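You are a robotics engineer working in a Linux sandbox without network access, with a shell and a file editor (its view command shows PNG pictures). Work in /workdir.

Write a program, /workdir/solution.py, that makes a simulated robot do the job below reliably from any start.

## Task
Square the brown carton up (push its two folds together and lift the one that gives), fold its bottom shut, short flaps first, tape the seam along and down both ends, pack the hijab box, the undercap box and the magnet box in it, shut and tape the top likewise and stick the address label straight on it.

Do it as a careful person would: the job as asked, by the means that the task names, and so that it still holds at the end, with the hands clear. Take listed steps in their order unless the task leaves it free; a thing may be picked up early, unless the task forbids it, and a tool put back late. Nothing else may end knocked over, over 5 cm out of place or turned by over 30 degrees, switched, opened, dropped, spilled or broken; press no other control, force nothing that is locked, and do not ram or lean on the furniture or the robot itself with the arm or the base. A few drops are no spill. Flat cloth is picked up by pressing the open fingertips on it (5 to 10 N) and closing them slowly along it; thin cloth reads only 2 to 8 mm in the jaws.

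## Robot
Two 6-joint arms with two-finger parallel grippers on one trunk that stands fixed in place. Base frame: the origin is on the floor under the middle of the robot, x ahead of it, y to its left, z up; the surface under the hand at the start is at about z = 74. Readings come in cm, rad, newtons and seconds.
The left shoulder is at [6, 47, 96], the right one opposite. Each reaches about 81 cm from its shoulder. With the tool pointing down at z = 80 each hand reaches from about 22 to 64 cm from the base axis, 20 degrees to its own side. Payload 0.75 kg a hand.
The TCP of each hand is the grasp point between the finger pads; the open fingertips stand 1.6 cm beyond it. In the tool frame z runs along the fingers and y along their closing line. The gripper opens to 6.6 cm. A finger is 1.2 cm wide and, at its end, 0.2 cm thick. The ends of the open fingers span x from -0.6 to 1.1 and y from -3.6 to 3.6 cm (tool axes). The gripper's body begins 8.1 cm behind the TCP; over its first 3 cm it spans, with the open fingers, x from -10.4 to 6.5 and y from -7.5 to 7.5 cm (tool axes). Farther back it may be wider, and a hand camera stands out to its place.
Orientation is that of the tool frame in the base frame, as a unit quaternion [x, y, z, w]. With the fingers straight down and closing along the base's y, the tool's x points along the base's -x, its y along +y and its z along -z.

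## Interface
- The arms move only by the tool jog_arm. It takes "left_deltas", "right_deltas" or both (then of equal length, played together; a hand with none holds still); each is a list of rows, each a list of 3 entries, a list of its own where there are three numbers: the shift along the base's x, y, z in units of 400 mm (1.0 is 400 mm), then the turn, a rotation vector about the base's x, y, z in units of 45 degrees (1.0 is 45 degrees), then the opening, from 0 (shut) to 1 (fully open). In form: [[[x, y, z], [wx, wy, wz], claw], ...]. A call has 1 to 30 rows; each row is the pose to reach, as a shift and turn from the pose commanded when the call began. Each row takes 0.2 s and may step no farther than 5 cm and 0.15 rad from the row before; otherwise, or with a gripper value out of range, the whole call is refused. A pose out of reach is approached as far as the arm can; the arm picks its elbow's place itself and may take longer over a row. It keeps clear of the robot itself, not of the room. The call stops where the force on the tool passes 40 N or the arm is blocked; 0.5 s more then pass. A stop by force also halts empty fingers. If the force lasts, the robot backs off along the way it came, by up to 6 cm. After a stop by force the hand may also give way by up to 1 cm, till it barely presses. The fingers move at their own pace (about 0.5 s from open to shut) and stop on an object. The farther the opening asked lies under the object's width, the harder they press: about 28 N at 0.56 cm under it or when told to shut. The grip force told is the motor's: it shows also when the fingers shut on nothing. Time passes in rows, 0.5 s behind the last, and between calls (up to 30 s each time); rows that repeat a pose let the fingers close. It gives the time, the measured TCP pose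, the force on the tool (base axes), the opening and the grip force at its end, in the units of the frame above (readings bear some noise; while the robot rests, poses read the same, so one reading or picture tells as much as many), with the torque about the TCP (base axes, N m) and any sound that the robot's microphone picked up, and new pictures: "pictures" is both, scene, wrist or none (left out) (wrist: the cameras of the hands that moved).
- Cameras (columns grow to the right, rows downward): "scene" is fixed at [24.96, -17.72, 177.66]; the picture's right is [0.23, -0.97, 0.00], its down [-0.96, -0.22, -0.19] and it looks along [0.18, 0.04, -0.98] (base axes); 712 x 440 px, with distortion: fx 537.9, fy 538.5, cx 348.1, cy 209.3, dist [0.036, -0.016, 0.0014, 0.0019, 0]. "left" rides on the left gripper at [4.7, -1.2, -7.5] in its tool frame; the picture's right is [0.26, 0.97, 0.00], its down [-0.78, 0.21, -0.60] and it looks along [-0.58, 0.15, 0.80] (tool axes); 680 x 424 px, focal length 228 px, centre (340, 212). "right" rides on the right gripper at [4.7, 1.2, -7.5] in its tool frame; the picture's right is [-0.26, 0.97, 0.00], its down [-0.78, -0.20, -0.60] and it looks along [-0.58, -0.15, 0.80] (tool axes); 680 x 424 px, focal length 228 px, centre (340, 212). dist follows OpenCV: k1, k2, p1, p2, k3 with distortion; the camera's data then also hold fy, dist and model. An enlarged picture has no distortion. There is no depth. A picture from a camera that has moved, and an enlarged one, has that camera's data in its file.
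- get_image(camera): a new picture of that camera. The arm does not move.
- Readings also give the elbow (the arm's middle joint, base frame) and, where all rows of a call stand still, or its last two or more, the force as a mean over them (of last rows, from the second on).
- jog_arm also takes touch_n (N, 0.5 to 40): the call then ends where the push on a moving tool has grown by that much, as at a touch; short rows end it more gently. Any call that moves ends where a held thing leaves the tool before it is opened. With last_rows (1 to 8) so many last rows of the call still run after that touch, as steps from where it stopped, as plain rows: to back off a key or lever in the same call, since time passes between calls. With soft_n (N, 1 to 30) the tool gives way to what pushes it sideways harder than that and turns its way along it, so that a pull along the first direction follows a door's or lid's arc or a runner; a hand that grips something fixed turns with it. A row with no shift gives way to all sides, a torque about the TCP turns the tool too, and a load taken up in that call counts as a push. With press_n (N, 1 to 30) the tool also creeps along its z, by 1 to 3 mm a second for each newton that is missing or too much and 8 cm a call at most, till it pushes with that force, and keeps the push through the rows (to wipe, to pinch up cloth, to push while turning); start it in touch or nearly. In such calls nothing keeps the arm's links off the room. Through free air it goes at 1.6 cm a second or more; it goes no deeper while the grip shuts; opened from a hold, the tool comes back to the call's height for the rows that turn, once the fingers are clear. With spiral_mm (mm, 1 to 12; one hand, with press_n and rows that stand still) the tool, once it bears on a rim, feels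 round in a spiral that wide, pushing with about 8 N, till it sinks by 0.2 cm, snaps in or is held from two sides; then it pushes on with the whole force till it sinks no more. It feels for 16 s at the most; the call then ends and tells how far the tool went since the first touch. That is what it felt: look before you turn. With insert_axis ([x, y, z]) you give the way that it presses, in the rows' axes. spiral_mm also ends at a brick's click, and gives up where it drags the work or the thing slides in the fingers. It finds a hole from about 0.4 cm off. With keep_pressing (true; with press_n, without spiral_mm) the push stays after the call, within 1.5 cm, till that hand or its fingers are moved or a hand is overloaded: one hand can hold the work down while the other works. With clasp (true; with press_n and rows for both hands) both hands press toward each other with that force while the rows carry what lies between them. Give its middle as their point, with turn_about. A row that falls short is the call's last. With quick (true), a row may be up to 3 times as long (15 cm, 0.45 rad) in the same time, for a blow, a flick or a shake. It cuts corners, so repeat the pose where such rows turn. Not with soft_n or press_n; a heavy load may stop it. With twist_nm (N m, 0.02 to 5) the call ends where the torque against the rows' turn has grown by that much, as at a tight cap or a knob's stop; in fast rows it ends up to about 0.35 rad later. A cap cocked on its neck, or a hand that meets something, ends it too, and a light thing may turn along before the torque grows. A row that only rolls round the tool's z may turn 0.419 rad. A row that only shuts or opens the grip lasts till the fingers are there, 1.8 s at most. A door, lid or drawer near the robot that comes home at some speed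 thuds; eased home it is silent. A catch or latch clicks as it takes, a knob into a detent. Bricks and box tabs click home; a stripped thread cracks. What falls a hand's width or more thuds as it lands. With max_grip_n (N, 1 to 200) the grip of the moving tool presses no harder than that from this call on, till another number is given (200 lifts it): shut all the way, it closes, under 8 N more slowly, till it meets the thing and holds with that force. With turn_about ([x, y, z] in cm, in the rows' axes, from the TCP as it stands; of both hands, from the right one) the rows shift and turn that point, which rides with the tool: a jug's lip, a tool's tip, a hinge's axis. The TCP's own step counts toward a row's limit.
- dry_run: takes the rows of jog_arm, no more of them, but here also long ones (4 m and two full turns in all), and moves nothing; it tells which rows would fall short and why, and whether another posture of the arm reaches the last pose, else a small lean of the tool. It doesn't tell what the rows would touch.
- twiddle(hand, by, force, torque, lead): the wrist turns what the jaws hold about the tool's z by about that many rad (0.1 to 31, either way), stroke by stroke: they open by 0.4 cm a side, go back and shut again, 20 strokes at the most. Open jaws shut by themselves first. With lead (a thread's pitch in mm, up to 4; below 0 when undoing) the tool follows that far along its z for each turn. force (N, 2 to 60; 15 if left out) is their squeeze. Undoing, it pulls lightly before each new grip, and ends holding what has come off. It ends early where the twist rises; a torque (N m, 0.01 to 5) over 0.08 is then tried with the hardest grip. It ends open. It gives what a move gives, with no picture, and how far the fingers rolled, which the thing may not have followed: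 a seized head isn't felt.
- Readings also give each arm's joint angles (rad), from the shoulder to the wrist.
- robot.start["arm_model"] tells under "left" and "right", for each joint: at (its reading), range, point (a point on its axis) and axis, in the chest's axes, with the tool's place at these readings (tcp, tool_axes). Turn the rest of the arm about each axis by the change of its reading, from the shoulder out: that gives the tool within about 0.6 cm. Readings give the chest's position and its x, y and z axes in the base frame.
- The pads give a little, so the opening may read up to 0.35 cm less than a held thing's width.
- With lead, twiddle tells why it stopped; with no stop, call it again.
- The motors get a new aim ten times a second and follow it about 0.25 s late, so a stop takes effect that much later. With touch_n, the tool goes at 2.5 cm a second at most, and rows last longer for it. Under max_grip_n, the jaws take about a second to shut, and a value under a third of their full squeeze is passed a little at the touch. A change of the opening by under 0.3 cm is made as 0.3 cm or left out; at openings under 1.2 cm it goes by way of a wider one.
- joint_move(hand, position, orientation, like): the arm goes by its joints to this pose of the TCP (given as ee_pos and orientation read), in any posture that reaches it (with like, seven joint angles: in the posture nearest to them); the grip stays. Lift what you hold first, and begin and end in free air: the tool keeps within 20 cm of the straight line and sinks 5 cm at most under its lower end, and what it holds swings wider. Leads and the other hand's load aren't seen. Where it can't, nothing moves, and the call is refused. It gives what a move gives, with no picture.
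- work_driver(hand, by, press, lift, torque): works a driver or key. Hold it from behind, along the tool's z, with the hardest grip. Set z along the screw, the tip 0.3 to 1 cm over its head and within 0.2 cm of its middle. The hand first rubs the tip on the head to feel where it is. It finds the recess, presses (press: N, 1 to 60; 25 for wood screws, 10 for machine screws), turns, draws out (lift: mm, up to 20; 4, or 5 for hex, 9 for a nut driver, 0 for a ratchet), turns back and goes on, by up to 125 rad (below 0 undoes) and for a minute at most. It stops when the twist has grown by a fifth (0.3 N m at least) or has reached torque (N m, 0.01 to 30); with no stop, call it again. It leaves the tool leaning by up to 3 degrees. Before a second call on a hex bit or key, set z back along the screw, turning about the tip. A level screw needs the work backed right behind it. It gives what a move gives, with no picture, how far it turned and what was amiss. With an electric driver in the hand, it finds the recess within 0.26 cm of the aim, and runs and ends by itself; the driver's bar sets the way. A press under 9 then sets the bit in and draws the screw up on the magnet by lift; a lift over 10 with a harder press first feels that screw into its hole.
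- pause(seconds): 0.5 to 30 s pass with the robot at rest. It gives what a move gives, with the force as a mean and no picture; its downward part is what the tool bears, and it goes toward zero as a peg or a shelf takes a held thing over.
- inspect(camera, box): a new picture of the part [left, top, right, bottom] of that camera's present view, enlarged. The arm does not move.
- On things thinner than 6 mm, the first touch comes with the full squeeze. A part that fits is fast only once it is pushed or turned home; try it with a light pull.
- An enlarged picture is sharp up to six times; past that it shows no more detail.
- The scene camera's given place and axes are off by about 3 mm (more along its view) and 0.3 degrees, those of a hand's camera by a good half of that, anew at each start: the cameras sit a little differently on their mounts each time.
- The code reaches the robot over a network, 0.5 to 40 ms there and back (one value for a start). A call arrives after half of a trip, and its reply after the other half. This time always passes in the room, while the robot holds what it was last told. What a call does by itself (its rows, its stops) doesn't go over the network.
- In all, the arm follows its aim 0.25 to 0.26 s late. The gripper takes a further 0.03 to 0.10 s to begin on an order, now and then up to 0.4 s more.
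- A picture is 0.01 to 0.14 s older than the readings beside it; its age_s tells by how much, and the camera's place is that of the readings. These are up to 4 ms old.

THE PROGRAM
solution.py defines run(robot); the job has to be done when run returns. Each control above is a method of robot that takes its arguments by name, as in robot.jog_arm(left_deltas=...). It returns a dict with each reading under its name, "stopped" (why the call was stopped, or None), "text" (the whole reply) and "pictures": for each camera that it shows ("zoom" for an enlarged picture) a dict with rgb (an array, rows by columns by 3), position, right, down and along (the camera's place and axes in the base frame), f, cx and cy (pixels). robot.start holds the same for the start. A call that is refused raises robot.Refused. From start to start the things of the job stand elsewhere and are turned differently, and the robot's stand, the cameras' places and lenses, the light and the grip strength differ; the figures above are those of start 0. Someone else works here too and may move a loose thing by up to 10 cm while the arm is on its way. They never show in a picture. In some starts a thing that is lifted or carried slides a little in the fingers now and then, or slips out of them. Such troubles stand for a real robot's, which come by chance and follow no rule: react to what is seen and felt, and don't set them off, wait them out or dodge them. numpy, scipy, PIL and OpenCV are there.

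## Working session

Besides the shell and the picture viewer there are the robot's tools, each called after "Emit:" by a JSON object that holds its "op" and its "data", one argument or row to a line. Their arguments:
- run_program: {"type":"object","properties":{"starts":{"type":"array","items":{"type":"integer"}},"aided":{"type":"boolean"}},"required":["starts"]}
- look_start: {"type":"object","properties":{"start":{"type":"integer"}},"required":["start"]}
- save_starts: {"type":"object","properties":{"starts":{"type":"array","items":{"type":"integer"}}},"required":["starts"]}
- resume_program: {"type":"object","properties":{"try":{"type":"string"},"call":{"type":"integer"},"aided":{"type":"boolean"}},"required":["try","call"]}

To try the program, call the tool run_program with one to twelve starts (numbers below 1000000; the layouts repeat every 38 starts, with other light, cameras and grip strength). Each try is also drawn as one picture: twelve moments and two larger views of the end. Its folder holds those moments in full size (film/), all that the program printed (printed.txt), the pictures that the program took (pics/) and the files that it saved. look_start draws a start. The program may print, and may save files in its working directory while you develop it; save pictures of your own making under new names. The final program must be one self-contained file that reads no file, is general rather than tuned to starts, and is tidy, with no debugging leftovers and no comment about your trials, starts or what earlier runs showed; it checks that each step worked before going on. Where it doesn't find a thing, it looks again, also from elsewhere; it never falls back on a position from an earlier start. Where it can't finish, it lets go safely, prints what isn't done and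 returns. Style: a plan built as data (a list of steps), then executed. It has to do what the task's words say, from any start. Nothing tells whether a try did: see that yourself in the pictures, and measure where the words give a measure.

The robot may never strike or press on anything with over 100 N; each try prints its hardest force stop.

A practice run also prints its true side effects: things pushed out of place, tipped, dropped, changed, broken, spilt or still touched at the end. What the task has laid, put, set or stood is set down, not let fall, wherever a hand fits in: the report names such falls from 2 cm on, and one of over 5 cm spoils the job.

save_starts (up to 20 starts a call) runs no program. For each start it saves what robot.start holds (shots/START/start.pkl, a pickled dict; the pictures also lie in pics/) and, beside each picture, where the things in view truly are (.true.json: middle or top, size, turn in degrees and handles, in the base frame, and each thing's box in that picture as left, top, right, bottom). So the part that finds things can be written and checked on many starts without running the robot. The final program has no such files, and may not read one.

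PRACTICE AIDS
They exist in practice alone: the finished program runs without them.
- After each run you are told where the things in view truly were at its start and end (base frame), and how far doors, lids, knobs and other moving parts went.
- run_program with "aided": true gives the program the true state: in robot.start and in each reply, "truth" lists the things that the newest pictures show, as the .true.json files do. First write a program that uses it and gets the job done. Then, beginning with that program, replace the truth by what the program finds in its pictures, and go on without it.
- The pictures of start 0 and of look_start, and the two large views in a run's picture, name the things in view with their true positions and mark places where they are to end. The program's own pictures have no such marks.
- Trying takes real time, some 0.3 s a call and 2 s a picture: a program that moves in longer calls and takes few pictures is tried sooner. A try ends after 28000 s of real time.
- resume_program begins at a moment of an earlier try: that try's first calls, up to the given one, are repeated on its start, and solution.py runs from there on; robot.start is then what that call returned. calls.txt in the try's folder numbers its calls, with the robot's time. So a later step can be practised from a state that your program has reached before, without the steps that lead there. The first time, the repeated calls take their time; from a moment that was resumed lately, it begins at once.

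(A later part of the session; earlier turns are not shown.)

```bash
cd /workdir && cat src/60_tape.py src/70_parking.py
```

```text
# --------------------------------------------------------------------------------------------
# Taping
# --------------------------------------------------------------------------------------------

GUN_HOLD = Pose(vec(-3.4, -1.8, -0.3), lean(X, 7, 180))
GUN_WEIGHT = 4.5
GUN_EXTENT = np.array([(along, across, up) for up in (-GUN_MIDDLE, GUN_MIDDLE) for along, across in
                       ((-15.5, -1.8), (-9, -1.8), (0, 5), (8, 5.5), (16, 0), (16, -6.5), (8, -6.5))])
ROLLER_RADIUS = 1.2
TAPE_WIDTH, TAIL = 4.8, 5.0
ROLLING_FORCE = 4.5

# The degrees by which the handle has twisted for each cm that it has forced the fingers apart.
PRYING = 50


def in_hand(points):
    """Points of the gun in the axes of the tool that holds it."""
    return (points - GUN_HOLD.p) @ GUN_HOLD.R


def gun_grasp(place):
    """The right hand on the lying gun's handle, turned a little if its wrist needs that."""
    def pose(twist):
        return Pose(place.world(GUN_HOLD.p + GUN_MIDDLE * Z), turn(Z, twist) @ place.axes @ GUN_HOLD.R)

    return max(map(pose, (0, 3.5, -3.5, 7, -7)),
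               key=lambda pose: min(0.0, best_posture('right', [moved(pose, 8 * Z), pose])[1]))


def holds_gun(job):
    return 1.5 < job.right.opening < 4.0


def take_gun(job):
    body, arm = job.body, job.right
    for _ in range(4):
        find_gun(job)
        grasp = gun_grasp(job.gun)
        body.reach(arm, moved(grasp, 14 * Z)._replace(grip=0.9), grasp)
        body.shift(arm, -7 * Z)
        body.settle(arm)
        seen = fit_gun(job.wrist_view(arm), job.gun, 2, 6)
        if seen and seen.near(job.gun, 1.5, 5, 360):
            grasp = gun_grasp(job.gun)
            body.go(arm, grasp, speed=1.5)
            body.settle(arm)
            body.go(arm, Pose(grip=0), hold=4, max_grip_n=200)
            arm.carry(in_hand(GUN_ROLLER), GUN_WEIGHT, in_hand(2 * X), in_hand(GUN_EXTENT))
            body.shift(arm, 4 * Z, speed=1, hold=3, may_stop=True)
            if holds_gun(job):
                body.shift(arm, 18 * Z - 6 * X, speed=2)
                return
            arm.empty()
            body.go(arm, Pose(grip=0.9), hold=3)
        body.shift(arm, 10 * Z)
    raise Trouble('the tape gun does not come up')


def put_gun_back(job):
    body, arm, grasp = job.body, job.right, gun_grasp(job.gun)
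    body.reach(arm, moved(grasp, 20 * Z - 6 * X), grasp)
    body.go(arm, moved(grasp, 4 * Z))
    body.settle(arm)
    arm.point = arm.centre
    for height in np.arange(2.4, -2, -0.6):
        body.go(arm, moved(grasp, height * Z), speed=0.7)
        if arm.lag()[2] < -0.5:
            break
    arm.empty()
    body.go(arm, arm.pose, Pose(grip=0.9), hold=2)
    body.go(arm, moved(arm.goal, -8 * arm.goal.R[:, 2]), moved(arm.goal, 20 * Z))


def gun_upright(place, tilt):
    """The tool's axes for the gun on its way along the carton, with its top tilted ahead."""
    return turn(place.n, -tilt) @ np.column_stack([-Z, place.u, -place.n]) @ GUN_HOLD.R


class Roller:
    """The gun's roller, feeling its way over the carton.

    Points are in the carton's axes, from the middle of its top.
    """

    def __init__(self, job):
        self.job, self.arm, self.place, self.top = job, job.right, job.carton, job.rim + 0.2
        self.handle, self.lead, self.push = self.arm.opening, ZERO, ROLLING_FORCE
        self.cut, self.taped = False, set()

    def pose(self, tilt, point, push=ZERO):
        return self.arm.at(self.place.world(point + self.top * Z), gun_upright(self.place, tilt), 0,
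                           self.place.axes @ push)

    def force(self):
        return self.arm.force(free=self.place.n) @ self.place.axes

    def pried(self):
        """By what angle the load has twisted the handle between the fingers."""
        return PRYING * max(0.0, self.arm.opening - self.handle)

    def at(self):
        pose = self.arm.pose
        swing = np.cross(pose.R[:, 2], pose.R @ self.arm.point) @ self.place.axes
        swing *= math.copysign(math.radians(self.pried()), swing @ self.force())
        return self.place.local(self.arm.place()) - self.top * Z + swing

    def learn(self, error):
        """Notes that the roller is farther than it was taken to be by that much."""
        self.arm.point = self.arm.point + self.place.axes @ error @ self.arm.pose.R

    def go(self, tilt, point, push=ZERO):
        self.job.body.go(self.arm, self.pose(tilt, point + self.lead, push), speed=1.2, spin=0.06)
        self.cut |= 'snap' in self.job.body.heard
        if not holds_gun(self.job):
            raise Trouble('the tape gun has slipped out of the fingers')
        return point - self.at()

    def hover(self, tilt, point):
        """Comes to a point in the air, against the pull of the tape."""
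        for _ in range(4):
            off = self.go(tilt, point)
            self.lead = np.clip(self.lead + 0.8 * off, -2.5, 2.5)
            if norm(off) < 0.5:
                return

    def sight(self):
        """Learns where the roller is from the tape that runs to it, as the scene camera shows it."""
        along, across, up = self.at()
        guess = self.place.shifted(along, across)
        band = slab((-ROLLER_RADIUS, 4.1), (-TAPE_WIDTH / 2, TAPE_WIDTH / 2), self.top + up + 0.8)
        seen, score = Edges(self.job.zoom(guess.at(2, 0, self.top), 9)).fit([band], guess, 2.5, 6)
        if score > 0.4:
            self.learn(guess.local(seen.at()))

    def press(self, tilt, point, normal):
        """Rolls to a point on a face, and presses on it as hard as the fingers allow."""
        self.lead = self.lead - (self.lead @ normal) * normal
        for _ in range(5):
            off, force = self.go(tilt, point, -self.push * normal), self.force() @ normal
            deep, give = off @ normal, self.arm.give(self.place.axes @ normal)
            self.lead = np.clip(self.lead + 0.6 * (off - deep * normal), -2.5, 2.5)
            if 'rip' in self.job.body.heard:
                self.taped.add(tuple(normal))
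            if self.cut:
                return
            if force < 2 and self.pried() < 1:
                self.learn(0.6 * normal)
                continue
            missing = min(ROLLING_FORCE - force, (3.5 - self.pried()) / 2.5)
            self.learn(np.clip(deep, -0.6, 0.6) * normal)
            self.push = float(np.clip(self.push + missing - np.clip(deep, -0.6, 0.6) / give, 2, 9))
            if missing < 1.2 and norm(off) < 1.2:
                return
        raise Trouble('the tape gun does not bear on the carton')


def easiest(hand, options):
    """The first of these paths that an arm follows easily, or else the easiest."""
    return max(options, key=lambda path: min(0.05, best_posture(hand, path)[1]))


def holding_paths(place, top):
    """The left hand's ways onto both long flaps near their end, and from there onto the far one."""
    def path(first, second):
        both, far = place.at(-6.5, 0, top), place.at(-3, 5.9, top)
        ahead, aside = lean(place.u, first), lean(heading(place.yaw - 55), second)
        return [tip_at(both + 12 * Z - 3 * place.u, ahead, 1), tip_at(both, ahead, 1),
                tip_at(both + 5 * Z - 3 * place.u, ahead, 0),
                tip_at(far + 5 * Z - 6 * place.u + 2 * place.n, aside, 0), tip_at(far, aside, 0)]

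    return easiest('left', [path(*tilts) for tilts in ((45, 50), (30, 35), (30, 25), (20, 20))])


def press_down(job, arm, pose, force):
    job.body.go(arm, moved(pose, 1.5 * Z)._replace(push=-4 * Z), speed=1.5)
    job.body.go(arm, pose._replace(push=-force * Z), speed=1)


def run_tape(job):
    """Holds the long flaps shut and draws one strip up one end, along the seam and down the other."""
    body, left, right, roller = job.body, job.left, job.right, Roller(job)
    holding, out = holding_paths(job.carton, roller.top), END + ROLLER_RADIUS
    body.reach(left, *holding)
    confirm_carton(job)
    body.go(left, moved(holding[1], 7.5 * Z))
    body.settle(left)
    press_down(job, left, holding[1], 10)
    body.reach(right, *(roller.pose(tilt, vec(along, 0, up)) for tilt, along, up in (
        (-25, out + 4, 8), (-25, out, -TAIL), (10, 3, 1.2), (56, -out, 1.2), (32, -out, -TAIL))))
    roller.hover(-25, vec(out + 3, 0, 1))
    roller.sight()
    roller.hover(-25, vec(out + 1, 0, -TAIL))
    for up in (-TAIL, -3.2, -1.7):
        roller.press(-25, vec(out, 0, up), X)
    roller.go(-25, vec(out + 0.3, 0, 2.4))
    roller.hover(5, vec(END - 1.5, 0, 2.4))
    for along in (END - 1.5, 6.5, 3):
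        roller.press(8, vec(along, 0, ROLLER_RADIUS), Z)
    body.go(left, moved(holding[1], Z)._replace(push=ZERO), *holding[2:4], moved(holding[4], 3 * Z))
    body.settle(left)
    press_down(job, left, holding[4], 10)
    for along, tilt in ((0, 22), (-3, 36), (-6, 48), (-8.3, 52), (1.3 - END, 52)):
        roller.press(tilt, vec(along, 0, ROLLER_RADIUS), Z)
    roller.go(52, vec(-out - 0.8, 0, 1.6))
    roller.hover(56, vec(-out - 0.6, 0, -2))
    for tilt, up in ((56, -2), (54, -3.3), (46, -4.2), (39, -4.8), (33, -5.4), (28, -6)):
        roller.press(tilt, vec(-out, 0, up), -X)
        if roller.cut:
            break
    whole = roller.cut and up < -4 and len(roller.taped) == 3
    roller.go(tilt, vec(-out - 2.5, 0, up))
    body.shift(right, 14 * Z, speed=2)
    body.go(left, moved(holding[4], Z)._replace(push=ZERO), moved(holding[3], 4 * Z))
    job.stand_clear(arms=[left])
    if not whole:
        raise Trouble('the tape did not run in one piece from end to end')


def tape_on_seam(view, place, top):
    """Whether the top differs in colour from the bare card on both sides of the seam, all along it."""
    def colours(across):
        points = place.world(grid((1 - END, END - 1), (across - 0.2, across + 0.2), top, 1))
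        return np.stack([view.sample(view.log[..., channel], points).mean(axis=1) for channel in range(3)], 1)

    log('   seam', [rnd(100 * np.linalg.norm(colours(0.8 * side) - colours(5.5 * side), axis=1)[::2]) for side in (1, -1)])
    return all((np.linalg.norm(colours(0.8 * side) - colours(5.5 * side), axis=1) > 0.08).mean() > 0.85
               for side in (1, -1))


def tape_seam(job):
    shift_carton(job, job.standing, 3, 4)
    take_gun(job)
    run_tape(job)
    put_gun_back(job)
    find_carton(job, SHUT)
    job.find('tape along the seam', lambda view: tape_on_seam(view, job.carton, job.rim + 0.2),
             job.carton.at(up=job.rim), 13)
# --------------------------------------------------------------------------------------------
# Making room: the boxes wait where they are out of the way and can be taken to be packed
# --------------------------------------------------------------------------------------------

# How far the fingers are tilted along the box, and how far along it they hold it.
Grasp = namedtuple('Grasp', 'tilt along')
SPREAD = 34


def on_box(box, grasp, place=Place(0, 0, 0)):
    return Pose(place.at(grasp.along, 0, box.size[2] - 0.6), lean(place.u, grasp.tilt), 1)


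def packing_grasp(box):
    """The grasp that keeps the hand's camera inside the wall when the box lies across the carton."""
    return Grasp(22, min(3.0, box.size[0] / 2 - 3.2))


def descent_points(pose):
    return np.vstack([outer_points(moved(pose, up * Z)) for up in (0, 5)])


def can_reach(job, pose, without, spare=0.4):
    """Whether the left hand can come down to a pose."""
    if slack('left', pose) < 3.5:
        return False
    points = descent_points(pose)
    return (job.room.clearance(points, without) > spare and points[:, 2].min() > TABLE + 0.2
            and best_posture('left', [moved(pose, 6 * Z), pose])[1] > -0.03)


def possible_grasps(job, box, place, without):
    """The grasps that take a box from a place, each with the way round that it goes with."""
    far = box.size[0] / 2 - 2.2
    for spare, tilt, along, way in itertools.product((1.0, 0.4), (0, 15, -15, 28, -28, 40), (0, -far, far),
                                                     place.both_ways()):
        if can_reach(job, on_box(box, Grasp(tilt, along), way), without, spare):
            yield Grasp(tilt, along), way


def footprint(box):
    length, width, _ = box.size
    return grid((-length / 2, length / 2), (-width / 2, width / 2), 1, 1.4).reshape(-1, 3)


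def drag_plan(job, box):
    """The shut fingers' pose on a box and a shift that brings it to where it can be grasped, or None."""
    start = job.boxes[box]
    home = bearing(SHOULDER['left'] - start.at())
    for length, turned in itertools.product((4, 7, 10, 13), (0, 30, -30, 60, -60, 90, -90, 130, -130)):
        shift = length * heading(home + turned)
        end = Place(*(start.at() + shift)[:2], start.yaw)
        swept = np.vstack([start.toward(end, share).world(footprint(box)) for share in (0.3, 0.6, 1)])
        if (job.room.clearance(swept, [box.name]) < 0.6 or job.room.elbow_room(swept).min() < 0.5
                or not any(possible_grasps(job, box, end, [box.name]))):
            continue
        for tilt, roll, swing in itertools.product((20, 35, 48), (0, 90, -90), (0, 20, -20)):
            pose = tip_at(start.at(up=box.size[2]), lean(-heading(home + swing), tilt, roll), 0)
            if all(can_reach(job, moved(pose, share * shift), [box.name]) for share in (0, 0.5, 1)):
                return pose, shift
    return None


def open_carton(place):
    return Block(place, 2 * END, 2 * (SIDE + FLAP * sin_cos(SPREAD)[0]), UPRIGHT + FLAP)


def needed_points(job):
    """The low points that the carton and the hands take up until the boxes are packed."""
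    points = [standing_points(job, job.standing)]
    if job.rim is None:
        slide = [job.carton.toward(job.squaring, share) for share in np.linspace(0, 1, 6)]
        points += [squaring_points(job, job.squaring)] + [flat_points(place) for place in slide]
    points = np.vstack(points)
    return points[points[:, 2] < TABLE + 4.8]


class Spots:
    """The places where a box could wait if it were the only one: its own first, then the roomiest."""

    def __init__(self, job, box):
        room, needed = job.room, spatial.cKDTree(needed_points(job)[:, :2])
        hold = on_box(box, packing_grasp(box))
        self.body, self.hand = Place(0, 0, 0).world(footprint(box)), descent_points(hold)
        self.places = np.array(job.boxes[box].both_ways() + list(itertools.product(
            np.arange(26.5, 58), np.arange(6, 42), range(0, 360, 15))))
        self.spare = np.full(len(self.places), 1.0)
        self._need(4.0, [hold.p - WRIST_TO_TCP * hold.R[:, 2]],
                   lambda wrists: ARM_LENGTH - np.linalg.norm(wrists - SHOULDER['left'], axis=-1))
        self._need(0.5, self.body, room.elbow_room)
        self._need(0.7, self.body, partial(room.distances, without=MOVABLE))
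        self._need(1.0, self.body, lambda points: needed.query(points[..., :2])[0])
        self._need(1.0, self.hand, partial(block_distance, open_carton(job.standing)))
        self._need(0.5, self.hand, partial(room.distances, without=MOVABLE))
        own = (self.places[:, :2] == job.boxes[box][:2]).all(axis=1)
        away = np.linalg.norm(self.places[:, :2] - job.standing[:2], axis=1)
        self.places = self.places[np.argsort(-(9 * own + self.spare + away / 100))]

    def _world(self, points):
        (x, y, z), (middle_x, middle_y, yaw) = np.transpose(points), self.places.T[..., None]
        sin, cos = np.sin(np.radians(yaw)), np.cos(np.radians(yaw))
        return np.stack(np.broadcast_arrays(middle_x + x * cos - y * sin, middle_y + x * sin + y * cos, z),
                        axis=-1)

    def _need(self, least, points, distance):
        spare = np.minimum(self.spare, distance(self._world(points)).min(axis=1) - least)
        self.places, self.spare = self.places[spare > 0], spare[spare > 0]

    def clear_of(self, beside, under_hand):
        """Those that keep the box clear of some blocks, and the hand that takes it of others."""
        good = np.ones(len(self.places), bool)
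        for blocks, points, least in ((beside, self.body, 1.2), (under_hand, self.hand, 0.7)):
            for block in blocks:
                good &= block_distance(block, self._world(points)).min(axis=1) > least
        return [Place(*place) for place in self.places[good]]


def parking_plan(job, spots, settled):
    """Moves that bring all boxes to spots where none blocks the hand's way to another, or None.

    settled holds the pose from which each box that already has its spot will be taken.
    """
    for box in [box for box in spots if box not in settled]:
        start, tried, order = job.boxes[box], [], BOXES.index(box)
        grasps = list(itertools.islice(possible_grasps(job, box, start, [box.name]), 6))
        hands = np.vstack([descent_points(settled[other]) for other in BOXES[:order] if other in settled]
                          + [ZERO])
        for goal in spots[box].clear_of(
                [job.room.blocks[other.name] for other in job.boxes if other != box],
                [job.room.blocks[other.name] for other in BOXES[order:] if other in settled]):
            stays, hold = goal.near(start, 0.01, 0.01), on_box(box, packing_grasp(box), goal)
            if len(tried) == 7 or not (stays or grasps):
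                break
            if (any(goal.near(place, 4, 35) for place in tried)
                    or block_distance(Block(goal, *box.size), hands).min() < 0.7
                    or best_posture('left', [moved(hold, 6 * Z), hold])[1] < 0.05):
                continue
            moves = ((box, grasp, way, end) for grasp, way in grasps for end in goal.both_ways()
                     if can_reach(job, on_box(box, grasp, end), [box.name]))
            moves = [] if stays else list(itertools.islice(moves, 1))
            if stays or moves:
                tried.append(goal)
                note_box(job, box, goal)
                rest = parking_plan(job, spots, {**settled, box: hold})
                note_box(job, box, start)
                if rest is not None:
                    return moves + rest
    return [] if len(settled) == len(spots) else None
```

```bash
cd /workdir && cat src/75_boxes.py src/80_label.py src/90_plan.py; cat dev/full.py; cat build.py; cat lg
```

```text
# --------------------------------------------------------------------------------------------
# Moving and packing the boxes
# --------------------------------------------------------------------------------------------

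BOX_WEIGHT, BOX_GRIP = 1.0, 20
FLOOR = 0.35


def holds_box(job, box):
    return abs(job.left.opening - box.size[1] + 0.1) < 0.45


def look_closely(job, box, place):
    """The box's place as the left hand's camera sees it, if it is still about there."""
    seen = fit_box(job.wrist_view(job.left), box, place, 2, 18)
    return seen[0] if seen and seen[0].near(place, 1.6, 15) else None


def take_box(job, box, grasp, place):
    """Picks a box up. Gives the TCP's pose in the box's axes."""
    body, arm, pose = job.body, job.left, on_box(box, grasp, place)
    body.reach(arm, moved(pose, 7 * Z), pose)
    body.shift(arm, -2.5 * Z)
    body.settle(arm)
    place = look_closely(job, box, place)
    if not place:
        body.shift(arm, 5 * Z)
        raise Trouble(f'the {box.name} is no longer where it was')
    pose = on_box(box, grasp, place)
    body.go(arm, moved(pose, 3 * Z), speed=1)
    body.settle(arm)
    body.go(arm, pose, speed=1)
    if arm.lag()[2] < -0.9:
        body.shift(arm, 7 * Z)
        raise Trouble(f'the fingers do not get round the {box.name}')
    body.go(arm, Pose(grip=0), hold=7, max_grip_n=BOX_GRIP)
    hold = Pose(place.local(arm.pose.p) * (1, 0, 1), on_box(box, grasp).R)
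    corners = np.vstack(cuboid(box.size)[1:])
    arm.carry(-hold.p @ hold.R, BOX_WEIGHT, (box.size[2] / 2 * Z - hold.p) @ hold.R, (corners - hold.p) @ hold.R)
    del job.room.blocks[box.name]
    job.held = box, hold, place
    body.shift(arm, 7 * Z, speed=1.2, may_stop=True)
    if not holds_box(job, box):
        raise Trouble(f'the {box.name} does not come up')
    return hold


def hold_now(job, box, hold):
    """The TCP's pose in the axes of the held box, which may have slid between the fingers."""
    if not holds_box(job, box):
        raise Trouble(f'the {box.name} has slipped out of the fingers')
    return job.seen_hold(job.left, hold, cuboid(box.size), box.colour, 1.5, 20) or hold


def holding_at(hold, base, axes):
    """The pose that gives the held box these axes, with the middle of its base at a point."""
    return Pose(base + axes @ hold.p, axes @ hold.R)


def let_go(job):
    job.left.empty()
    job.held = None
    job.body.go(job.left, job.left.pose, Pose(grip=1), hold=4)


def set_box_down(job, box, hold, goal):
    body, arm = job.body, job.left
    pose = holding_at(hold, goal.at(), goal.axes)
    body.reach(arm, moved(pose, 7 * Z), pose)
    pose = holding_at(hold_now(job, box, hold), goal.at(), goal.axes)
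    body.go(arm, moved(pose, 5 * Z))
    body.settle(arm)
    body.go(arm, moved(pose, -0.5 * Z), speed=1)
    let_go(job)
    note_box(job, box, goal)
    body.shift(arm, 8 * Z, speed=2)


def drag_box(job, box, pose, shift):
    body, arm = job.body, job.left
    body.reach(arm, moved(pose, 6 * Z), pose, moved(pose, shift))
    body.go(arm, moved(pose, 3 * Z))
    body.settle(arm)
    if look_closely(job, box, job.boxes[box]):
        body.go(arm, pose, pose._replace(push=-5 * Z), speed=1)
        body.go(arm, moved(pose, shift)._replace(push=-5 * Z + 2 * unit(shift)), speed=0.8)
    body.go(arm, Pose(push=ZERO), Pose(arm.goal.p + 7 * Z), speed=2)


def make_room(job):
    """Brings the boxes out of the way of the work on the carton, and within reach to be packed."""
    for _ in range(7):
        find_boxes(job)
        stuck = [box for box, place in job.boxes.items()
                 if not any(possible_grasps(job, box, place, MOVABLE[1:]))]
        drags = [(box, *drag) for box in stuck for drag in [drag_plan(job, box)] if drag]
        if drags:
            drag_box(job, *drags[0])
            continue
        moves = choose_parking(job, [box for box in job.boxes if box not in stuck])
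        for box, grasp, start, goal in moves:
            set_box_down(job, box, take_box(job, box, grasp, start), goal)
        if not stuck:
            return
        if not moves:
            break
    raise Trouble('a box is out of reach')


def choose_parking(job, boxes):
    for job.standing in [job.carton] if job.rim else standing_places(job):
        moves = parking_plan(job, {box: Spots(job, box) for box in boxes}, {})
        if moves is not None:
            return moves
    raise Trouble('there is no room for the boxes beside the carton')


def packing_path(job, box, hold, level):
    """The held box's way down into the middle of the carton, where it lies across it.

    The hand leans as far as it must to reach, so that the box lands on its near lower edge.
    """
    place, half = job.carton, box.size[1] / 2

    def pose(way, up):
        for angle in range(0, 41):
            axes = turn(-place.n, angle) @ way.axes
            edge = place.at(-half + 0.22 * min(max(angle - 17, 0), up * 3), 0, level + up)
            leaning = holding_at(hold, edge + half * turn(-place.n, angle) @ place.u, axes)
            if slack('left', leaning) > 3.6:
                break
        return leaning

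    paths = [[pose(way, up) for up in np.linspace(20 - level, 0, 9)]
             for way in place._replace(yaw=place.yaw - 90).both_ways()]
    paths.sort(key=lambda path: abs(path[-1].R[:, 2] @ place.u))
    return max(paths, key=lambda path: min(-0.02, best_posture('left', path)[1]))


def pack(job, box):
    """Lays a box across the middle of the carton, on the boxes that are in it."""
    body, arm, grasp = job.body, job.left, packing_grasp(box)
    level = FLOOR + sum(other.size[2] for other in BOXES if other not in job.boxes)
    shift_carton(job, job.standing, 2.5, 5)
    for _ in range(2):
        find_box(job, box)
        ways = [way for way in job.boxes[box].both_ways()
                if can_reach(job, on_box(box, grasp, way), [box.name], 0.1)]
        if ways:
            break
        make_room(job)
    else:
        raise Trouble(f'the hand cannot take the {box.name} to pack it')
    hold = take_box(job, box, grasp, ways[0])
    body.reach(arm, *packing_path(job, box, hold, level))
    confirm_carton(job)
    path = packing_path(job, box, hold_now(job, box, hold), level)
    body.go(arm, *path[:3], speed=1.5)
    body.settle(arm, times=2)
    body.go(arm, *path[3:], moved(path[-1], -0.4 * Z), speed=0.8)
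    let_go(job)
    body.go(arm, *path[-2::-1], speed=1.5)
    across = job.carton._replace(yaw=job.carton.yaw + 90)
    seen, _ = job.find(f'{box.name} in the carton', lambda view: fit_box(view, box, across, 3, 15, level),
                       across.at(up=level), 12)
    log('   packed', rnd(job.carton.local(seen.at())), round(seen.yaw - across.yaw))
    del job.boxes[box]
# --------------------------------------------------------------------------------------------
# The label
# --------------------------------------------------------------------------------------------

LABEL_HOLD = 1.6
LABEL_SPOT = (-0.5, 2.7)
RUBBING_FORCE = 8

# Where the label's far end hangs, from the fingertips that hold it.
LABEL_DROOP = vec(6.6, 0, -6.0)


def fit_label(view, guess, up, reach):
    place, score = Edges(view, WHITE).fit(label_face(up), guess, reach, 4 * reach)
    return place if score > 0.35 else None


def take_label(job):
    """Pinches the label's free end and peels it off its feeder."""
    body, arm = job.body, job.left
    find_label(job)
    label = job.label

    def path(tilt, roll):
        return [tip_at(label.at(along + LABEL_HOLD - LABEL_SIZE[0] / 2, 0, FEEDER_HEIGHT + up),
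                       lean(label.u, tilt, roll), 0.5) for along, up in ((-5.5, 7), (-4, 0), (0, 0))]

    paths = [path(tilt, roll) for tilt in (68, 60, 52) for roll in (-90, 90)]
    roomy = [poses for poses in paths if min(
        job.room.clearance(outer_points(pose), ['label', 'feeder']) for pose in poses) > 0.8]
    above, before, pinch = easiest('left', roomy or paths[-2:])
    body.reach(arm, above, before, pinch)
    body.go(arm, before)
    body.settle(arm)
    seen = fit_label(job.look(), label, FEEDER_HEIGHT, 2)
    if not seen or not seen.near(label, 1.2, 5):
        body.go(arm, above)
        raise Trouble('the label is no longer where it was')
    body.go(arm, pinch, speed=1)
    body.settle(arm)
    body.go(arm, Pose(grip=0), hold=5, max_grip_n=200)
    arm.carry(TIP * Z, 0.0, ZERO, (label.axes @ LABEL_DROOP @ pinch.R)[None])
    job.held = 'label'
    body.go(arm, *(Pose(pinch.p + along * label.u + up * Z) for along, up in ((0, 1.5), (-2.6, 5), (-9.6, 12))),
            speed=1)


def hanging_label(view, tip, yaw):
    """The place of the far end of the label that hangs from the fingertips, or None."""
    end, back = vec(0, LABEL_SIZE[1] / 2, tip[2] - TABLE + LABEL_DROOP[2]), vec(-1, 0, 1)
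    corners = [end * (1, side, 1) for side in (1, -1)]
    edges = [np.array(corners)] + [np.array([corner, corner + back]) for corner in corners]
    place, score = Edges(view, WHITE).fit(edges, Place(*tip[:2], yaw).shifted(LABEL_DROOP[0]), 3.5, 20)
    return place if score > 0.5 else None


def dab(job, arm, pose):
    """Lifts the fingertips and presses them down on a spot."""
    job.body.go(arm, Pose(arm.goal.p * (1, 1, 0) + (pose.p[2] + 1.5) * Z, push=ZERO),
                moved(pose, 1.5 * Z), speed=2)
    for _ in range(3):
        job.body.go(arm, pose._replace(push=-RUBBING_FORCE * Z), speed=1)
        deep = arm.lag()[2]
        pose = moved(pose, -deep * Z)
        if abs(deep) < 0.25:
            break


def stick_label(job):
    """Lays the label on the carton, pins its far end, lets go and presses it down all over."""
    body, left, right, top = job.body, job.left, job.right, job.rim + 0.2
    spot = job.carton.shifted(*LABEL_SPOT)

    def holding(place, along, up, grip=0):
        return tip_at(place.at(along, 0, top + up), lean(place.u, 68, -90), grip)

    def pressing(along, grip, up=0.0):
        return tip_at(spot.at(along, 0, top + up), lean(-spot.u, 25), grip)

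    hand = spot
    body.reach(left, holding(hand, -1, 12), holding(hand, -3, 1.6))
    confirm_carton(job)
    for _ in range(3):
        body.go(left, holding(hand, -1, 8.5), speed=2)
        body.settle(left)
        end = hanging_label(job.zoom(spot.at(up=top), 13), left.place(), hand.yaw)
        if not end:
            raise Trouble('the label does not hang from the fingers')
        log('   hanging', rnd(spot.local(end.at())), round(end.yaw - spot.yaw, 1))
        askew, aside = wrap(end.yaw - spot.yaw), spot.local(end.at())[1]
        if abs(askew) < 1.2 and abs(aside) < 0.4:
            break
        hand = hand.shifted(0, (LABEL_DROOP[0] - 1) * sin_cos(askew)[0] - aside)._replace(yaw=hand.yaw - askew)
    body.go(left, *(holding(hand, along, up) for along, up in ((-1, 6.5), (-2, 4.5), (-2.7, 2.8), (-3, 1.6))),
            speed=1)
    body.reach(right, pressing(4.6, 0.5, 8), pressing(-4.8, 0.5))
    body.go(right, pressing(4.6, 0.5, 3))
    body.settle(right)
    dab(job, right, pressing(4.6, 0.5))
    left.empty()
    job.held = None
    body.go(left, Pose(grip=0.15), hold=2)
    body.go(left, holding(hand, -7, 1.6, 0.15), holding(hand, -13, 4, 0.15), holding(hand, -15, 12, 0.15), speed=1)
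    for grip, sense in ((0.3, -1), (0.9, 1)):
        for along in sense * np.linspace(-4.8, 4.8, 5):
            dab(job, right, pressing(along, grip))
    body.go(right, Pose(push=ZERO), pressing(4.8, 0.9, 10))


def label_carton(job):
    if job.held:
        find_carton(job)
    else:
        shift_carton(job, job.standing, 4, 8)
        take_label(job)
    stick_label(job)


def check_label(job):
    find_carton(job)
    spot = job.carton.shifted(*LABEL_SPOT)
    label = job.find('label', lambda view: fit_label(view, spot, job.rim + 0.2, 4), spot.at(up=job.rim), 13)
    log('   label', rnd(job.carton.local(label.at())), round(label.yaw - spot.yaw, 1))
    if not label.near(spot, 3, 5):
        raise Trouble('the label is not straight')
# --------------------------------------------------------------------------------------------
# The plan
# --------------------------------------------------------------------------------------------

Step = namedtuple('Step', 'what action tries', defaults=(4,))

PLAN = [
    Step('find the things', survey, 2),
    Step('move the boxes out of the way', make_room, 6),
    Step('square the carton up', square_up),
    Step('stand the carton bottom up', stand_bottom_up),
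    Step('fold the short bottom flaps', fold_short_flaps),
    Step('fold the long bottom flaps', fold_long_flaps),
    Step('tape the bottom', tape_seam),
    Step('turn the carton over', turn_over),
    Step('spread the long top flaps', spread_long_flaps),
    *(Step(f'pack the {box.name}', partial(pack, box=box)) for box in BOXES),
    Step('fold the short top flaps', fold_short_flaps),
    Step('fold the long top flaps', fold_long_flaps),
    Step('tape the top', tape_seam),
    Step('stick the label on', label_carton),
    Step('see that the label is straight', check_label, 2),
]


def back_off(job):
    """Takes the low hands off whatever they touch: back along the fingers, and then up."""
    low = {arm: arm.pose._replace(push=ZERO) for arm in job.body.arms if arm.place()[2] < TABLE + 27}
    if low:
        back = {arm: moved(pose, 1.5 * Z - 3 * pose.R[:, 2]) for arm, pose in low.items()}
        job.body.move([back], speed=1.5, may_stop=True)
        job.body.move([{arm: Pose(arm.goal.p + 12 * Z) for arm in low}], speed=2.5, may_stop=True)


def put_things_down(job):
    """Puts the tape gun or a box that a hand still holds back where it was taken from."""
    if len(job.right.extent) and holds_gun(job):
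        put_gun_back(job)
    job.right.empty()
    if job.held not in (None, 'label'):
        if holds_box(job, job.held[0]):
            set_box_down(job, *job.held)
        else:
            let_go(job)
    if job.held is None:
        job.left.empty()


def attempt(job, action):
    """Runs an action. Gives what went wrong, or None."""
    try:
        action(job)
    except (Trouble, job.robot.Refused) as trouble:
        return str(trouble)
    return None


def carry_out(job, step):
    for _ in range(step.tries):
        trouble = attempt(job, step.action)
        if trouble is None:
            return True
        print(f'Trying to {step.what}: {trouble}.')
        for remedy in (back_off, put_things_down):
            attempt(job, remedy)
    return False


def run(robot):
    job, undone = Job(robot), list(PLAN)
    while undone and carry_out(job, undone[0]):
        undone.pop(0)
    attempt(job, Job.stand_clear)
    print('Not done: ' + '; '.join(step.what for step in undone) + '.' if undone else 'All done.')
def run(robot):
    job=Job(Proxy(robot)); trace_roller(job,False); go_on(job)
#!/usr/bin/env python3
"""build.py final | dev FILE"""
import sys,glob
src='\n\n'.join(open(f).read().rstrip('\n')+'\n' for f in sorted(glob.glob('/workdir/src/[0-9]*.py')))
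if sys.argv[1]=='dev':
    src+='\n\n'+open('/workdir/dev/harness.py').read()+'\n\n'+open(sys.argv[2]).read()
open('/workdir/solution.py','w').write(src); compile(src,'solution.py','exec'); print(len(src.split('\n')),'lines')
#!/bin/bash
# lg [run-prefix] [width] : log of the newest (or named) run
d=$(ls -d /workdir/runs/${1:-}* | tail -1); echo $d; cat $d/log.txt | grep -v "^== saved" | grep -Ev '^ +!! call [0-9]+ +heard: (rip)$' | sed -E "s/; the commanded pose is now the measured one//g; s/ \(the readings are from after the stop\)//g; s/the force on the tool passed its limit at 40 N/F40/g; s/'//g; s/\.0\b//g; s/, / /g; s/fit_standing_carton/stand/; s/fit_lying_carton/lying/; s/fit_flat_carton/flat/; s/ \w+: 0\b//g; s/ [0-9.]+s$//; s/ 0?[0-9]+:[0-9]+:[0-9]+$//" | cut -c1-${2:-170}
```

```bash
cd /workdir && cat dev/harness.py; ls dev
```

```text
import pickle,time,json,sys,traceback,os,glob
np.set_printoptions(precision=2, suppress=True, linewidth=160)
LOGF=None
def log(*a):
    global LOGF
    LOGF=LOGF or open('log.txt','w'); print(*a,file=LOGF,flush=True)
class Proxy:
    def __init__(s,robot,calls=0): s._r=robot; s.start=robot.start; s.Refused=robot.Refused; s.calls=calls; s.truth={}; s.time=robot.start.get('time',0); s._note(robot.start)
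    def _note(s,r):
        if r.get('truth'):
            s.newest=r['truth']
            for t in r['truth']: s.truth[t['name']]=dict(t,call=s.calls)
        s.time=r.get('time',s.time)
    def __getattr__(s,name):
        f=getattr(s._r,name)
        def call(**k):
            s.calls+=1; r=f(**k); s._note(r)
            x=' | '.join(l for l in r['text'].split('\n') if l and not l.startswith(('time','left_','right_','chest','left joints allow','right joints allow','stop')))
            if name in('jog_arm','joint_move','pause') and (r.get('stopped') or x): log(f'   !! call {s.calls}',r.get('stopped') or '',x[:200])
            return r
        return call
def pack_state(o):
    return o
def save_job(job,tag):
    r=job.robot; job.robot=job.body.robot=None; wm=job.body.__dict__.pop('move',None)
    mod=sys.modules.get(Job.__module__)
    try:
        import io
        class P(pickle.Pickler):
            def persistent_id(s,o):
                if isinstance(o,type) and globals().get(o.__name__) is o and o.__module__==Job.__module__: return o.__name__
                if callable(o) and getattr(o,'__name__',None) and globals().get(o.__name__) is o and getattr(o,'__module__',None)==Job.__module__: return o.__name__
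        with open(f'state_{tag}.pkl','wb') as f: P(f).dump((r.calls,job))
    finally:
        job.robot=job.body.robot=r
        if wm: job.body.move=wm
    log(f'== saved {tag} call {r.calls} t={r.time:.0f}')
def load_job(robot,run,tag):
    class U(pickle.Unpickler):
        def persistent_load(s,n): return globals()[n]
    d=sorted(glob.glob(f'/workdir/runs/{run}*'))[0]
    calls,job=U(open(f'{d}/state_{tag}.pkl','rb')).load()
    job.robot=job.body.robot=Proxy(robot,calls); return job
def tr(job,name):
    return job.robot.truth.get(name)

def truth_carton(job):
    o={t['name'][13:] or 'front wall':t for t in job.robot.newest if t['name'].startswith('brown') and 'centre' in t}
    ang={''.join(w[0] for w in k.split()):round(t['now']) for k,t in o.items() if 'now' in t}
    P=None; f=o.get('front wall')
    if f and f['centre'][2]<75: P=Place(*f['centre'][:2],f['yaw'])
    elif f and job.carton:
        yaw=job.carton.yaw+wrap(f['yaw']-job.carton.yaw,180); c=vec(*f['centre']); n=heading(yaw+90)
        P=Place(*(c+n*7.55*np.sign((job.carton.at()-c)@n))[:2],yaw)
    return P,ang,f and (f['centre'][2],f['tilt'])
def spy(name,show):
    f=globals()[name]
    def g(*a,**k):
        t=time.time(); r=f(*a,**k); log('  ',name,show(r,*a),f'{time.time()-t:.1f}s'); return r
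    g.__name__=name; globals()[name]=g
JOB=[None]
def rnd(x): return None if x is None else np.round(np.array(x,float),1).tolist()
def keep(kind,view,**k):
    job=JOB[0]; os.makedirs('views',exist_ok=True)
    pickle.dump(dict(kind=kind,rgb=view.rgb,eye=view.eye,axes=view.axes,focal=view.focal,centre=view.centre,lens=view.lens,balance=view.balance,truth=job.robot.newest,**k),open(f'views/{job.robot.calls:04d}_{kind}.pkl','wb'))
def spies(job):
    JOB[0]=job
    def tc(): P,a,z=truth_carton(job); return f'TRUE {rnd(P)} {a} {z}'
    def flat(r,view,*a): return f'{rnd(r)} TRUE {rnd(truth_carton(job)[0])}'
    def lying(r,view,guess,reach,angles): keep('lying',view,guess=tuple(guess),reach=reach,angles=list(angles),true=rnd(truth_carton(job)[0])); return f'{r and (rnd(r[0]),r[1])} {tc()}'
    def standing(r,view,rim,guess,flaps,reach): keep('standing',view,rim=rim,guess=tuple(guess),flaps=tuple(flaps),reach=reach,true=rnd(truth_carton(job)[0])); return f'{r and (rnd(r[0]),tuple(r[1]))} {tc()}'
    spy('fit_flat_carton',flat); spy('fit_lying_carton',lying); spy('fit_standing_carton',standing)
def steps(job,*fs):
    for f in fs:
        name=getattr(f,'__name__',None) or f.func.__name__
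        log('>>',name,f'call {job.robot.calls} t={job.robot.time:.0f}')
        try: f(job)
        except Exception as e:
            log(traceback.format_exc()[-700:]); print('FAILED',name,repr(e)); save_job(job,'fail'); return False
        save_job(job,f'{job.robot.calls}')
    return True
def watch(job,fn):
    m=job.body.move
    def move(*a,**k):
        r=m(*a,**k); fn(); return r
    job.body.move=move
def wrist_zoom(job,arm,point,px=60):
    v=job.wrist_view(arm); c=v.project(point); b=np.r_[c-(px*1.6,px),c+(px*1.6,px)]; b=np.clip(b,0,np.r_[v.size,v.size])
    job.robot.inspect(camera=arm.hand,box=b.round().astype(int).tolist())
class Done(Exception): pass

def walls(job):
    return {''.join(w[0] for w in (t['name'][13:] or 'f w').split()):(rnd(t['centre']),round(t.get('yaw',0)),round(t.get('tilt',0)),round(t.get('now',0))) for t in job.robot.newest if t['name'].startswith('brown') and 'centre' in t and ('wall' in t['name'] or t['name']=='brown carton')}
def chop(job,fn,n=3):
    m=job.body.move
    def move(w,**k):
        r=True
        for i in range(0,len(w),n):
            r=m(w[i:i+n],**k); fn()
            if not r: break
        return r
    job.body.move=move
def nosweep(job):
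    s=job.body._sweep
    def sweep_(*a):
        m=job.body.__dict__.pop('move',None); s(*a)
        if m: job.body.move=m
    job.body._sweep=sweep_
def roller_true(job,place,top):
    t=next((t for t in job.robot.newest if t['name']=='red tape gun'),None)
    if not t or not t.get('handles'): return None
    c=vec(*t['centre']); d=unit(c-vec(*t['handles'][0])); n=place.n; w=unit(-n+d*(d@n)); a=turn(w,-10.9)@d; l=np.cross(w,a)
    return rnd(place.local(c+14.2*a-5*l)-top*Z),round(math.degrees(math.asin(a@place.u))),round(math.degrees(math.asin(a@n)))
def trace_roller(job,pics=True):
    g=Roller.go
    def go(s,tilt,point,push=ZERO):
        r=g(s,tilt,point,push); t=''
        if pics:
            job.robot.get_image(camera='scene'); P,ang,_=truth_carton(job); P=P or s.place
            t=f"TRUE {roller_true(job,P,s.top)}"
        log('   go',job.robot.calls,rnd(point),tilt,round(norm(push),1),'at',rnd(s.at()),'lead',rnd(s.lead),'pt',rnd(s.arm.point-in_hand(GUN_ROLLER)),'F',rnd(s.force()),'pry',round(s.pried()),t,job.body.heard)
        return r
    Roller.go=go
    si=Roller.sight
    def sight(s): p=s.arm.point; si(s); log("   sight",rnd(s.arm.point-p))
    Roller.sight=sight
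def eye_at(job,arm,eye,target,px=None):
    best=max((best_posture(arm.hand,[p])[1],i,p) for i,top in enumerate((Z,X,-X,Y,-Y,-Z+0.01*X)) for p in [camera_pose(arm.hand,eye,target,top)._replace(grip=1)] if job.room.clearance(outer_points(p))>1.5 and outer_points(p)[:,2].min()>TABLE+1.5)
    log('eye',best[:2]); job.body.reach(arm,best[2]); job.body.go(arm,Pose())
    if px: wrist_zoom(job,arm,target,px)
    else: job.wrist_view(arm)
def show_tape(job):
    top=job.rim+.2; P=job.carton
    job.stand_clear(); job.zoom(P.at(0,0,top),10)
    for arm,s in((job.left,-1),(job.right,1)):
        if not len(arm.extent): eye_at(job,arm,P.at(s*24,0,top+8),P.at(s*11.3,0,top-2),90)
    job.stand_clear()

def truth_box(job,box):
    t=next((t for t in job.robot.newest if t['name']==box.name),None)
    return t and (rnd(t['centre']),t['yaw'],t.get('tilt'))
def instrument():
    global attempt, carry_out
    att,co=attempt,carry_out
    def attempt(job,action):
        def logged(job):
            try: action(job)
            except Exception as e:
                log(f'XX call {job.robot.calls}',repr(e),' < '.join(f'{f.name}:{f.lineno}' for f in traceback.extract_tb(e.__traceback__)[:0:-1][:5])); raise
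        return att(job,logged)
    def carry_out(job,step):
        i=PLAN.index(step); save_job(job,f's{i}'); log('>>',i,step.what,f'call {job.robot.calls} t={job.robot.time:.0f}',time.strftime('%H:%M:%S'))
        if i>=STOP[0]: raise Done
        return co(job,step)
    spy('look_closely',lambda r,job,box,place:f'{box.name} {rnd(r)} exp {rnd(place)} TRUE {truth_box(job,box)}')
    spy('hold_now',lambda r,job,box,hold:f'slid {rnd(r.p-hold.p)} {rnd(np.degrees(rotvec(r.R@hold.R.T)))} open {job.left.opening}')
STOP=[99]
def go_on(job,first=0,stop=99):
    STOP[0]=stop; spies(job); instrument(); undone=PLAN[first:]
    try:
        while undone and carry_out(job,undone[0]): undone.pop(0)
    except Done: return
    attempt(job,Job.stand_clear); print('UNDONE',undone[0].what) if undone else print('ALL DONE'); log('END',[s.what for s in undone][:1],job.robot.time,time.strftime('%H:%M:%S'))
def gun_in_hand(job,pic=False):
    job.robot.get_image(camera='scene'); t=next((t for t in job.robot.newest if t['name']=='red tape gun'),None)
    if pic or not t: job.robot.get_image(camera='right'); t=t or next((t for t in job.robot.newest if t['name']=='red tape gun'),None)
    p=job.right.pose
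    if not t or not t.get('handles'): log('   gun not seen',job.right.opening); return
    c=(vec(*t['centre'])-p.p)@p.R; h=(vec(*t['handles'][0])-p.p)@p.R; d=c-h
    log('   gun',job.robot.calls,'centre',rnd(c),'handle',rnd(h),'droop',round(math.degrees(math.atan2(d[2],abs(d[0])))),'open',job.right.opening,'tilt',t['tilt'])
__pycache__
crop.py
fr.py
fr2.py
full.py
guns.json
harness.py
kin.py
layouts.py
lib0.py
lib1.py
load.py
mont.py
r1.py
r2.py
r3.py
r4.py
r5.py
r6.py
st.py
t1.py
t10.py
t11.py
t12.py
t13.py
t14.py
t15.py
t16.py
t17.py
t18.py
t19.py
t2.py
t20.py
t21.py
t22.py
t23.py
t24.py
t25.py
t26.py
t27.py
t28.py
t29.py
t3.py
t30.py
t31.py
t32.py
t4.py
t40.py
t41.py
t42.py
t43.py
t44.py
t45.py
t5.py
t50.py
t51.py
t52.py
t53.py
t54.py
t6.py
t7.py
t8.py
views.py
vis0.py
x_flap.py
x_gun.py
x_open.py
x_pack.py
x_tape.py
x_work.py
```

```bash
cd /workdir && cp -r src src_bak4 && cat dev/t31.py dev/t51.py dev/load.py; head -c 600 dev/guns.json
```

```text
from load import *
import time
EDGE={1:30,15:30,29:30,31:30,26:35}
def mock(s):
    j=Job.__new__(Job); j.room=Room(); j.left,j.right='left','right'; j.boxes={}; j.rim=None; j.room.edge=EDGE.get(s,25)
    T=things(s); D={t['name']:t for t in T}; P=lambda t:Place(*t['centre'][:2],t['yaw'])
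    if 'brown carton' in D: j.carton=P(D['brown carton'])
    else: j.carton=fit_flat_carton(View(pic(tucked().get(s) or f'/workdir/shots/{s}/pics/000_scene.png')),Place(42,-14,-90),16,42); print(j.carton)
    j.room.blocks['carton']=Block(j.carton.shifted(WIDTH/2),LENGTH+WIDTH,2*TUBE,1.3)
    l=P(D['address label']); j.label=l._replace(yaw=wrap(l.yaw+90,180))
    j.room.blocks['feeder']=Block(j.label.shifted(2.6),12,12,FEEDER_HEIGHT); j.room.blocks['label']=Block(j.label,*LABEL_SIZE,FEEDER_HEIGHT)
    if 'tape gun' in D: pass
    for b in BOXES: note_box(j,b,P(D[b.name]))
    by=next((t['centre'][1] for t in T if 'bracket' in t['name']),36)
    c=j.room.cells(); low=(c[...,1]>by-1.5)&(c[...,0]>j.room.edge+5)&(c[...,0]<j.room.edge+40)
    j.room.chart(low,c[...,0]>70,~low&(c[...,0]>j.room.edge))
    return j
def outline_(im,place,l,w,col,P): cv2.polylines(im,[np.array([P(p) for p in place.world(slab((-l/2,l/2),(-w/2,w/2),0))])],True,col,1,cv2.LINE_AA)
if __name__=='__main__':
  ims=[]
  for s in (map(int,sys.argv[1:]) if sys.argv[1:] else range(38)):
    t0=time.time(); j=mock(s); j.squaring=squaring_place(j); o=f'{s:2} sq {j.squaring.y} '
    first=dict(j.boxes)
    for k in range(5):
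      stuck=[b for b in BOXES if not any(possible_grasps(j,b,j.boxes[b],MOVABLE[1:]))]
      d=next(((b,d) for b in stuck for d in [drag_plan(j,b)] if d),None)
      if d: b,(p,sh)=d; o+=f'drag {b.name[0]} {sh[:2].round()} '; note_box(j,b,Place(*(j.boxes[b].at()+sh)[:2],j.boxes[b].yaw)); continue
      for j.standing in standing_places(j):
        need=needed_points(j); sp={b:Spots(j,b) for b in BOXES if b not in stuck}; plan=parking_plan(j,sp,{})
        o+=f'| {j.standing.y} '
        if plan is not None: break
      for b,g,w,e in plan or []: note_box(j,b,e); o+=f' {b.name[0]}{g.tilt} '
      if not stuck or not plan: break
    if plan is None or stuck: o+=' STUCK '+str([len(list(possible_grasps(j,b,j.boxes[b],[b.name]))) for b in BOXES])
    im=np.full((180,240,3),255,np.uint8); P=lambda p:(int((50-p[1])*3.5),int((70-p[0])*3.5))
    im[j.room.free[(np.arange(180)[:,None]/-3.5*2+110).astype(int),(np.arange(240)[None]/-3.5*2+270).astype(int)]==0]=200
    for p in need: cv2.circle(im,P(p),1,(255,200,120),-1)
    for b in BOXES: outline_(im,first[b],*b.size[:2],(170,170,170),P)
    print(o,f'{time.time()-t0:.1f}s',flush=True)
    for b,col in zip(BOXES,((255,0,120),(0,160,0),(0,0,255))): outline_(im,j.boxes[b],*b.size[:2],col,P)
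    f=j.room.blocks['feeder']; outline_(im,f.place,12,12,(0,0,0),P); cv2.putText(im,str(s),(3,14),0,.5,(0,0,0),1); ims.append(im)
  sheet(ims,7)
from t50 import *
for x in (38,40,42,44):
  for y in (-10,-13,-16):
    o=f'{x} {y} '
    for w in(-66,-73,-80,-87):
        P=Place(x,y,w); j=mk(P,BOTTOM_UP)
        st=[lifted(clasp(j,P,FLIP_HOLD,4),16),clasp(j,P,FLIP_HOLD,2)]+[clasp(j,P,Hold(18.5, 0, 188 - 180 * s, (-11 * sin_cos(180 * s)[1],) * 2)) for s in np.linspace(0,1,19)]+[clasp(j,P,FLIPPED_HOLD),lifted(clasp(j,P,FLIPPED_HOLD,6),16)]
        pts=hands_points(st[1:-1]); lo=pts[pts[:,2]<TABLE+4.8]
        wr=min(w_[j.left].p[0]-20*w_[j.left].R[0,2] for w_ in st)
        o+=f'| {w} {both(st,j)} y{lo[:,1].max():.0f} {lo[:,1].min():.0f} sh {ev("right",[clasp(j,P,SHIFTING_HOLD,g)[j.right] for g in(0,4)])[:4]} cr {ev("left",[cradle(j,P,g)[j.left] for g in(0,4)])[:4]}'
    print(o)
import glob,pickle,json,sys
import numpy as np
np.set_printoptions(precision=2, suppress=True, linewidth=160)
for _f in sorted(glob.glob('/workdir/src/[0-9]*.py')): exec(compile(open(_f).read(),_f,'exec'))
from PIL import Image
sys.path.insert(0,'/workdir/dev')
from layouts import get,things
def start(s): return pickle.load(open(f'/workdir/shots/{s}/start.pkl','rb'))
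def pic(f):
    c=json.load(open(f[:-4]+'.json')); c['rgb']=np.array(Image.open(f).convert('RGB')); return c
def draw(im,view,faces,place,col=(0,255,255),k=1):
    p,_=outline(faces,place.local(view.eye),300)
    for u,v in view.project(place.world(p))*k:
        if 0<=u<im.shape[1]-1 and 0<=v<im.shape[0]-1: im[int(v+.5),int(u+.5)]=col
def sheet(ims,cols,size=None,f='/workdir/v/a.png'):
    size=size or ims[0].shape[1::-1]; ims=[cv2.resize(i if i.ndim==3 else np.dstack([i]*3),size,interpolation=cv2.INTER_AREA) for i in ims]
    ims+=[0*ims[0]]*(-len(ims)%cols); Image.fromarray(np.vstack([np.hstack(ims[i:i+cols]) for i in range(0,len(ims),cols)])).save(f)
def log(*a): print(*a)
def tucked():
    o={}
    for d in sorted(glob.glob('/workdir/runs/06[79]*')+glob.glob('/workdir/runs/070*')):
        o[int(d.split('start')[1])]=sorted(glob.glob(d+'/pics/*scene.png'))[1]
    return o
def ortho(v,pts): return np.dstack([v.sample(v.rgb[...,k].astype(np.float32),pts) for k in range(3)]).astype(np.uint8)[::-1,::-1]
{"0": null, "1": [50.9, -40.6, 2.6], "2": null, "3": null, "4": null, "5": null, "6": [55.2, -54.5, 2.4], "7": null, "8": [51.4, -43.0, 13.7], "9": null, "10": [47.3, -47.1, 23.0], "11": null, "12": [43.1, -48.3, 6.8], "13": null, "14": null, "15": [52.1, -50.8, 9.7], "16": null, "17": null, "18": null, "19": null, "20": null, "21": null, "22": null, "23": null, "24": null, "25": null, "26": [54.5, -39.9, 15.3], "27": null, "28": null, "29": [49.3, -45.2, 4.7], "30": null, "31": null, "32": [52.4, -54.1, 15.0], "33": null, "34": null, "35": null, "36": [48.0, -53.0, 3.6], "37": null}
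```

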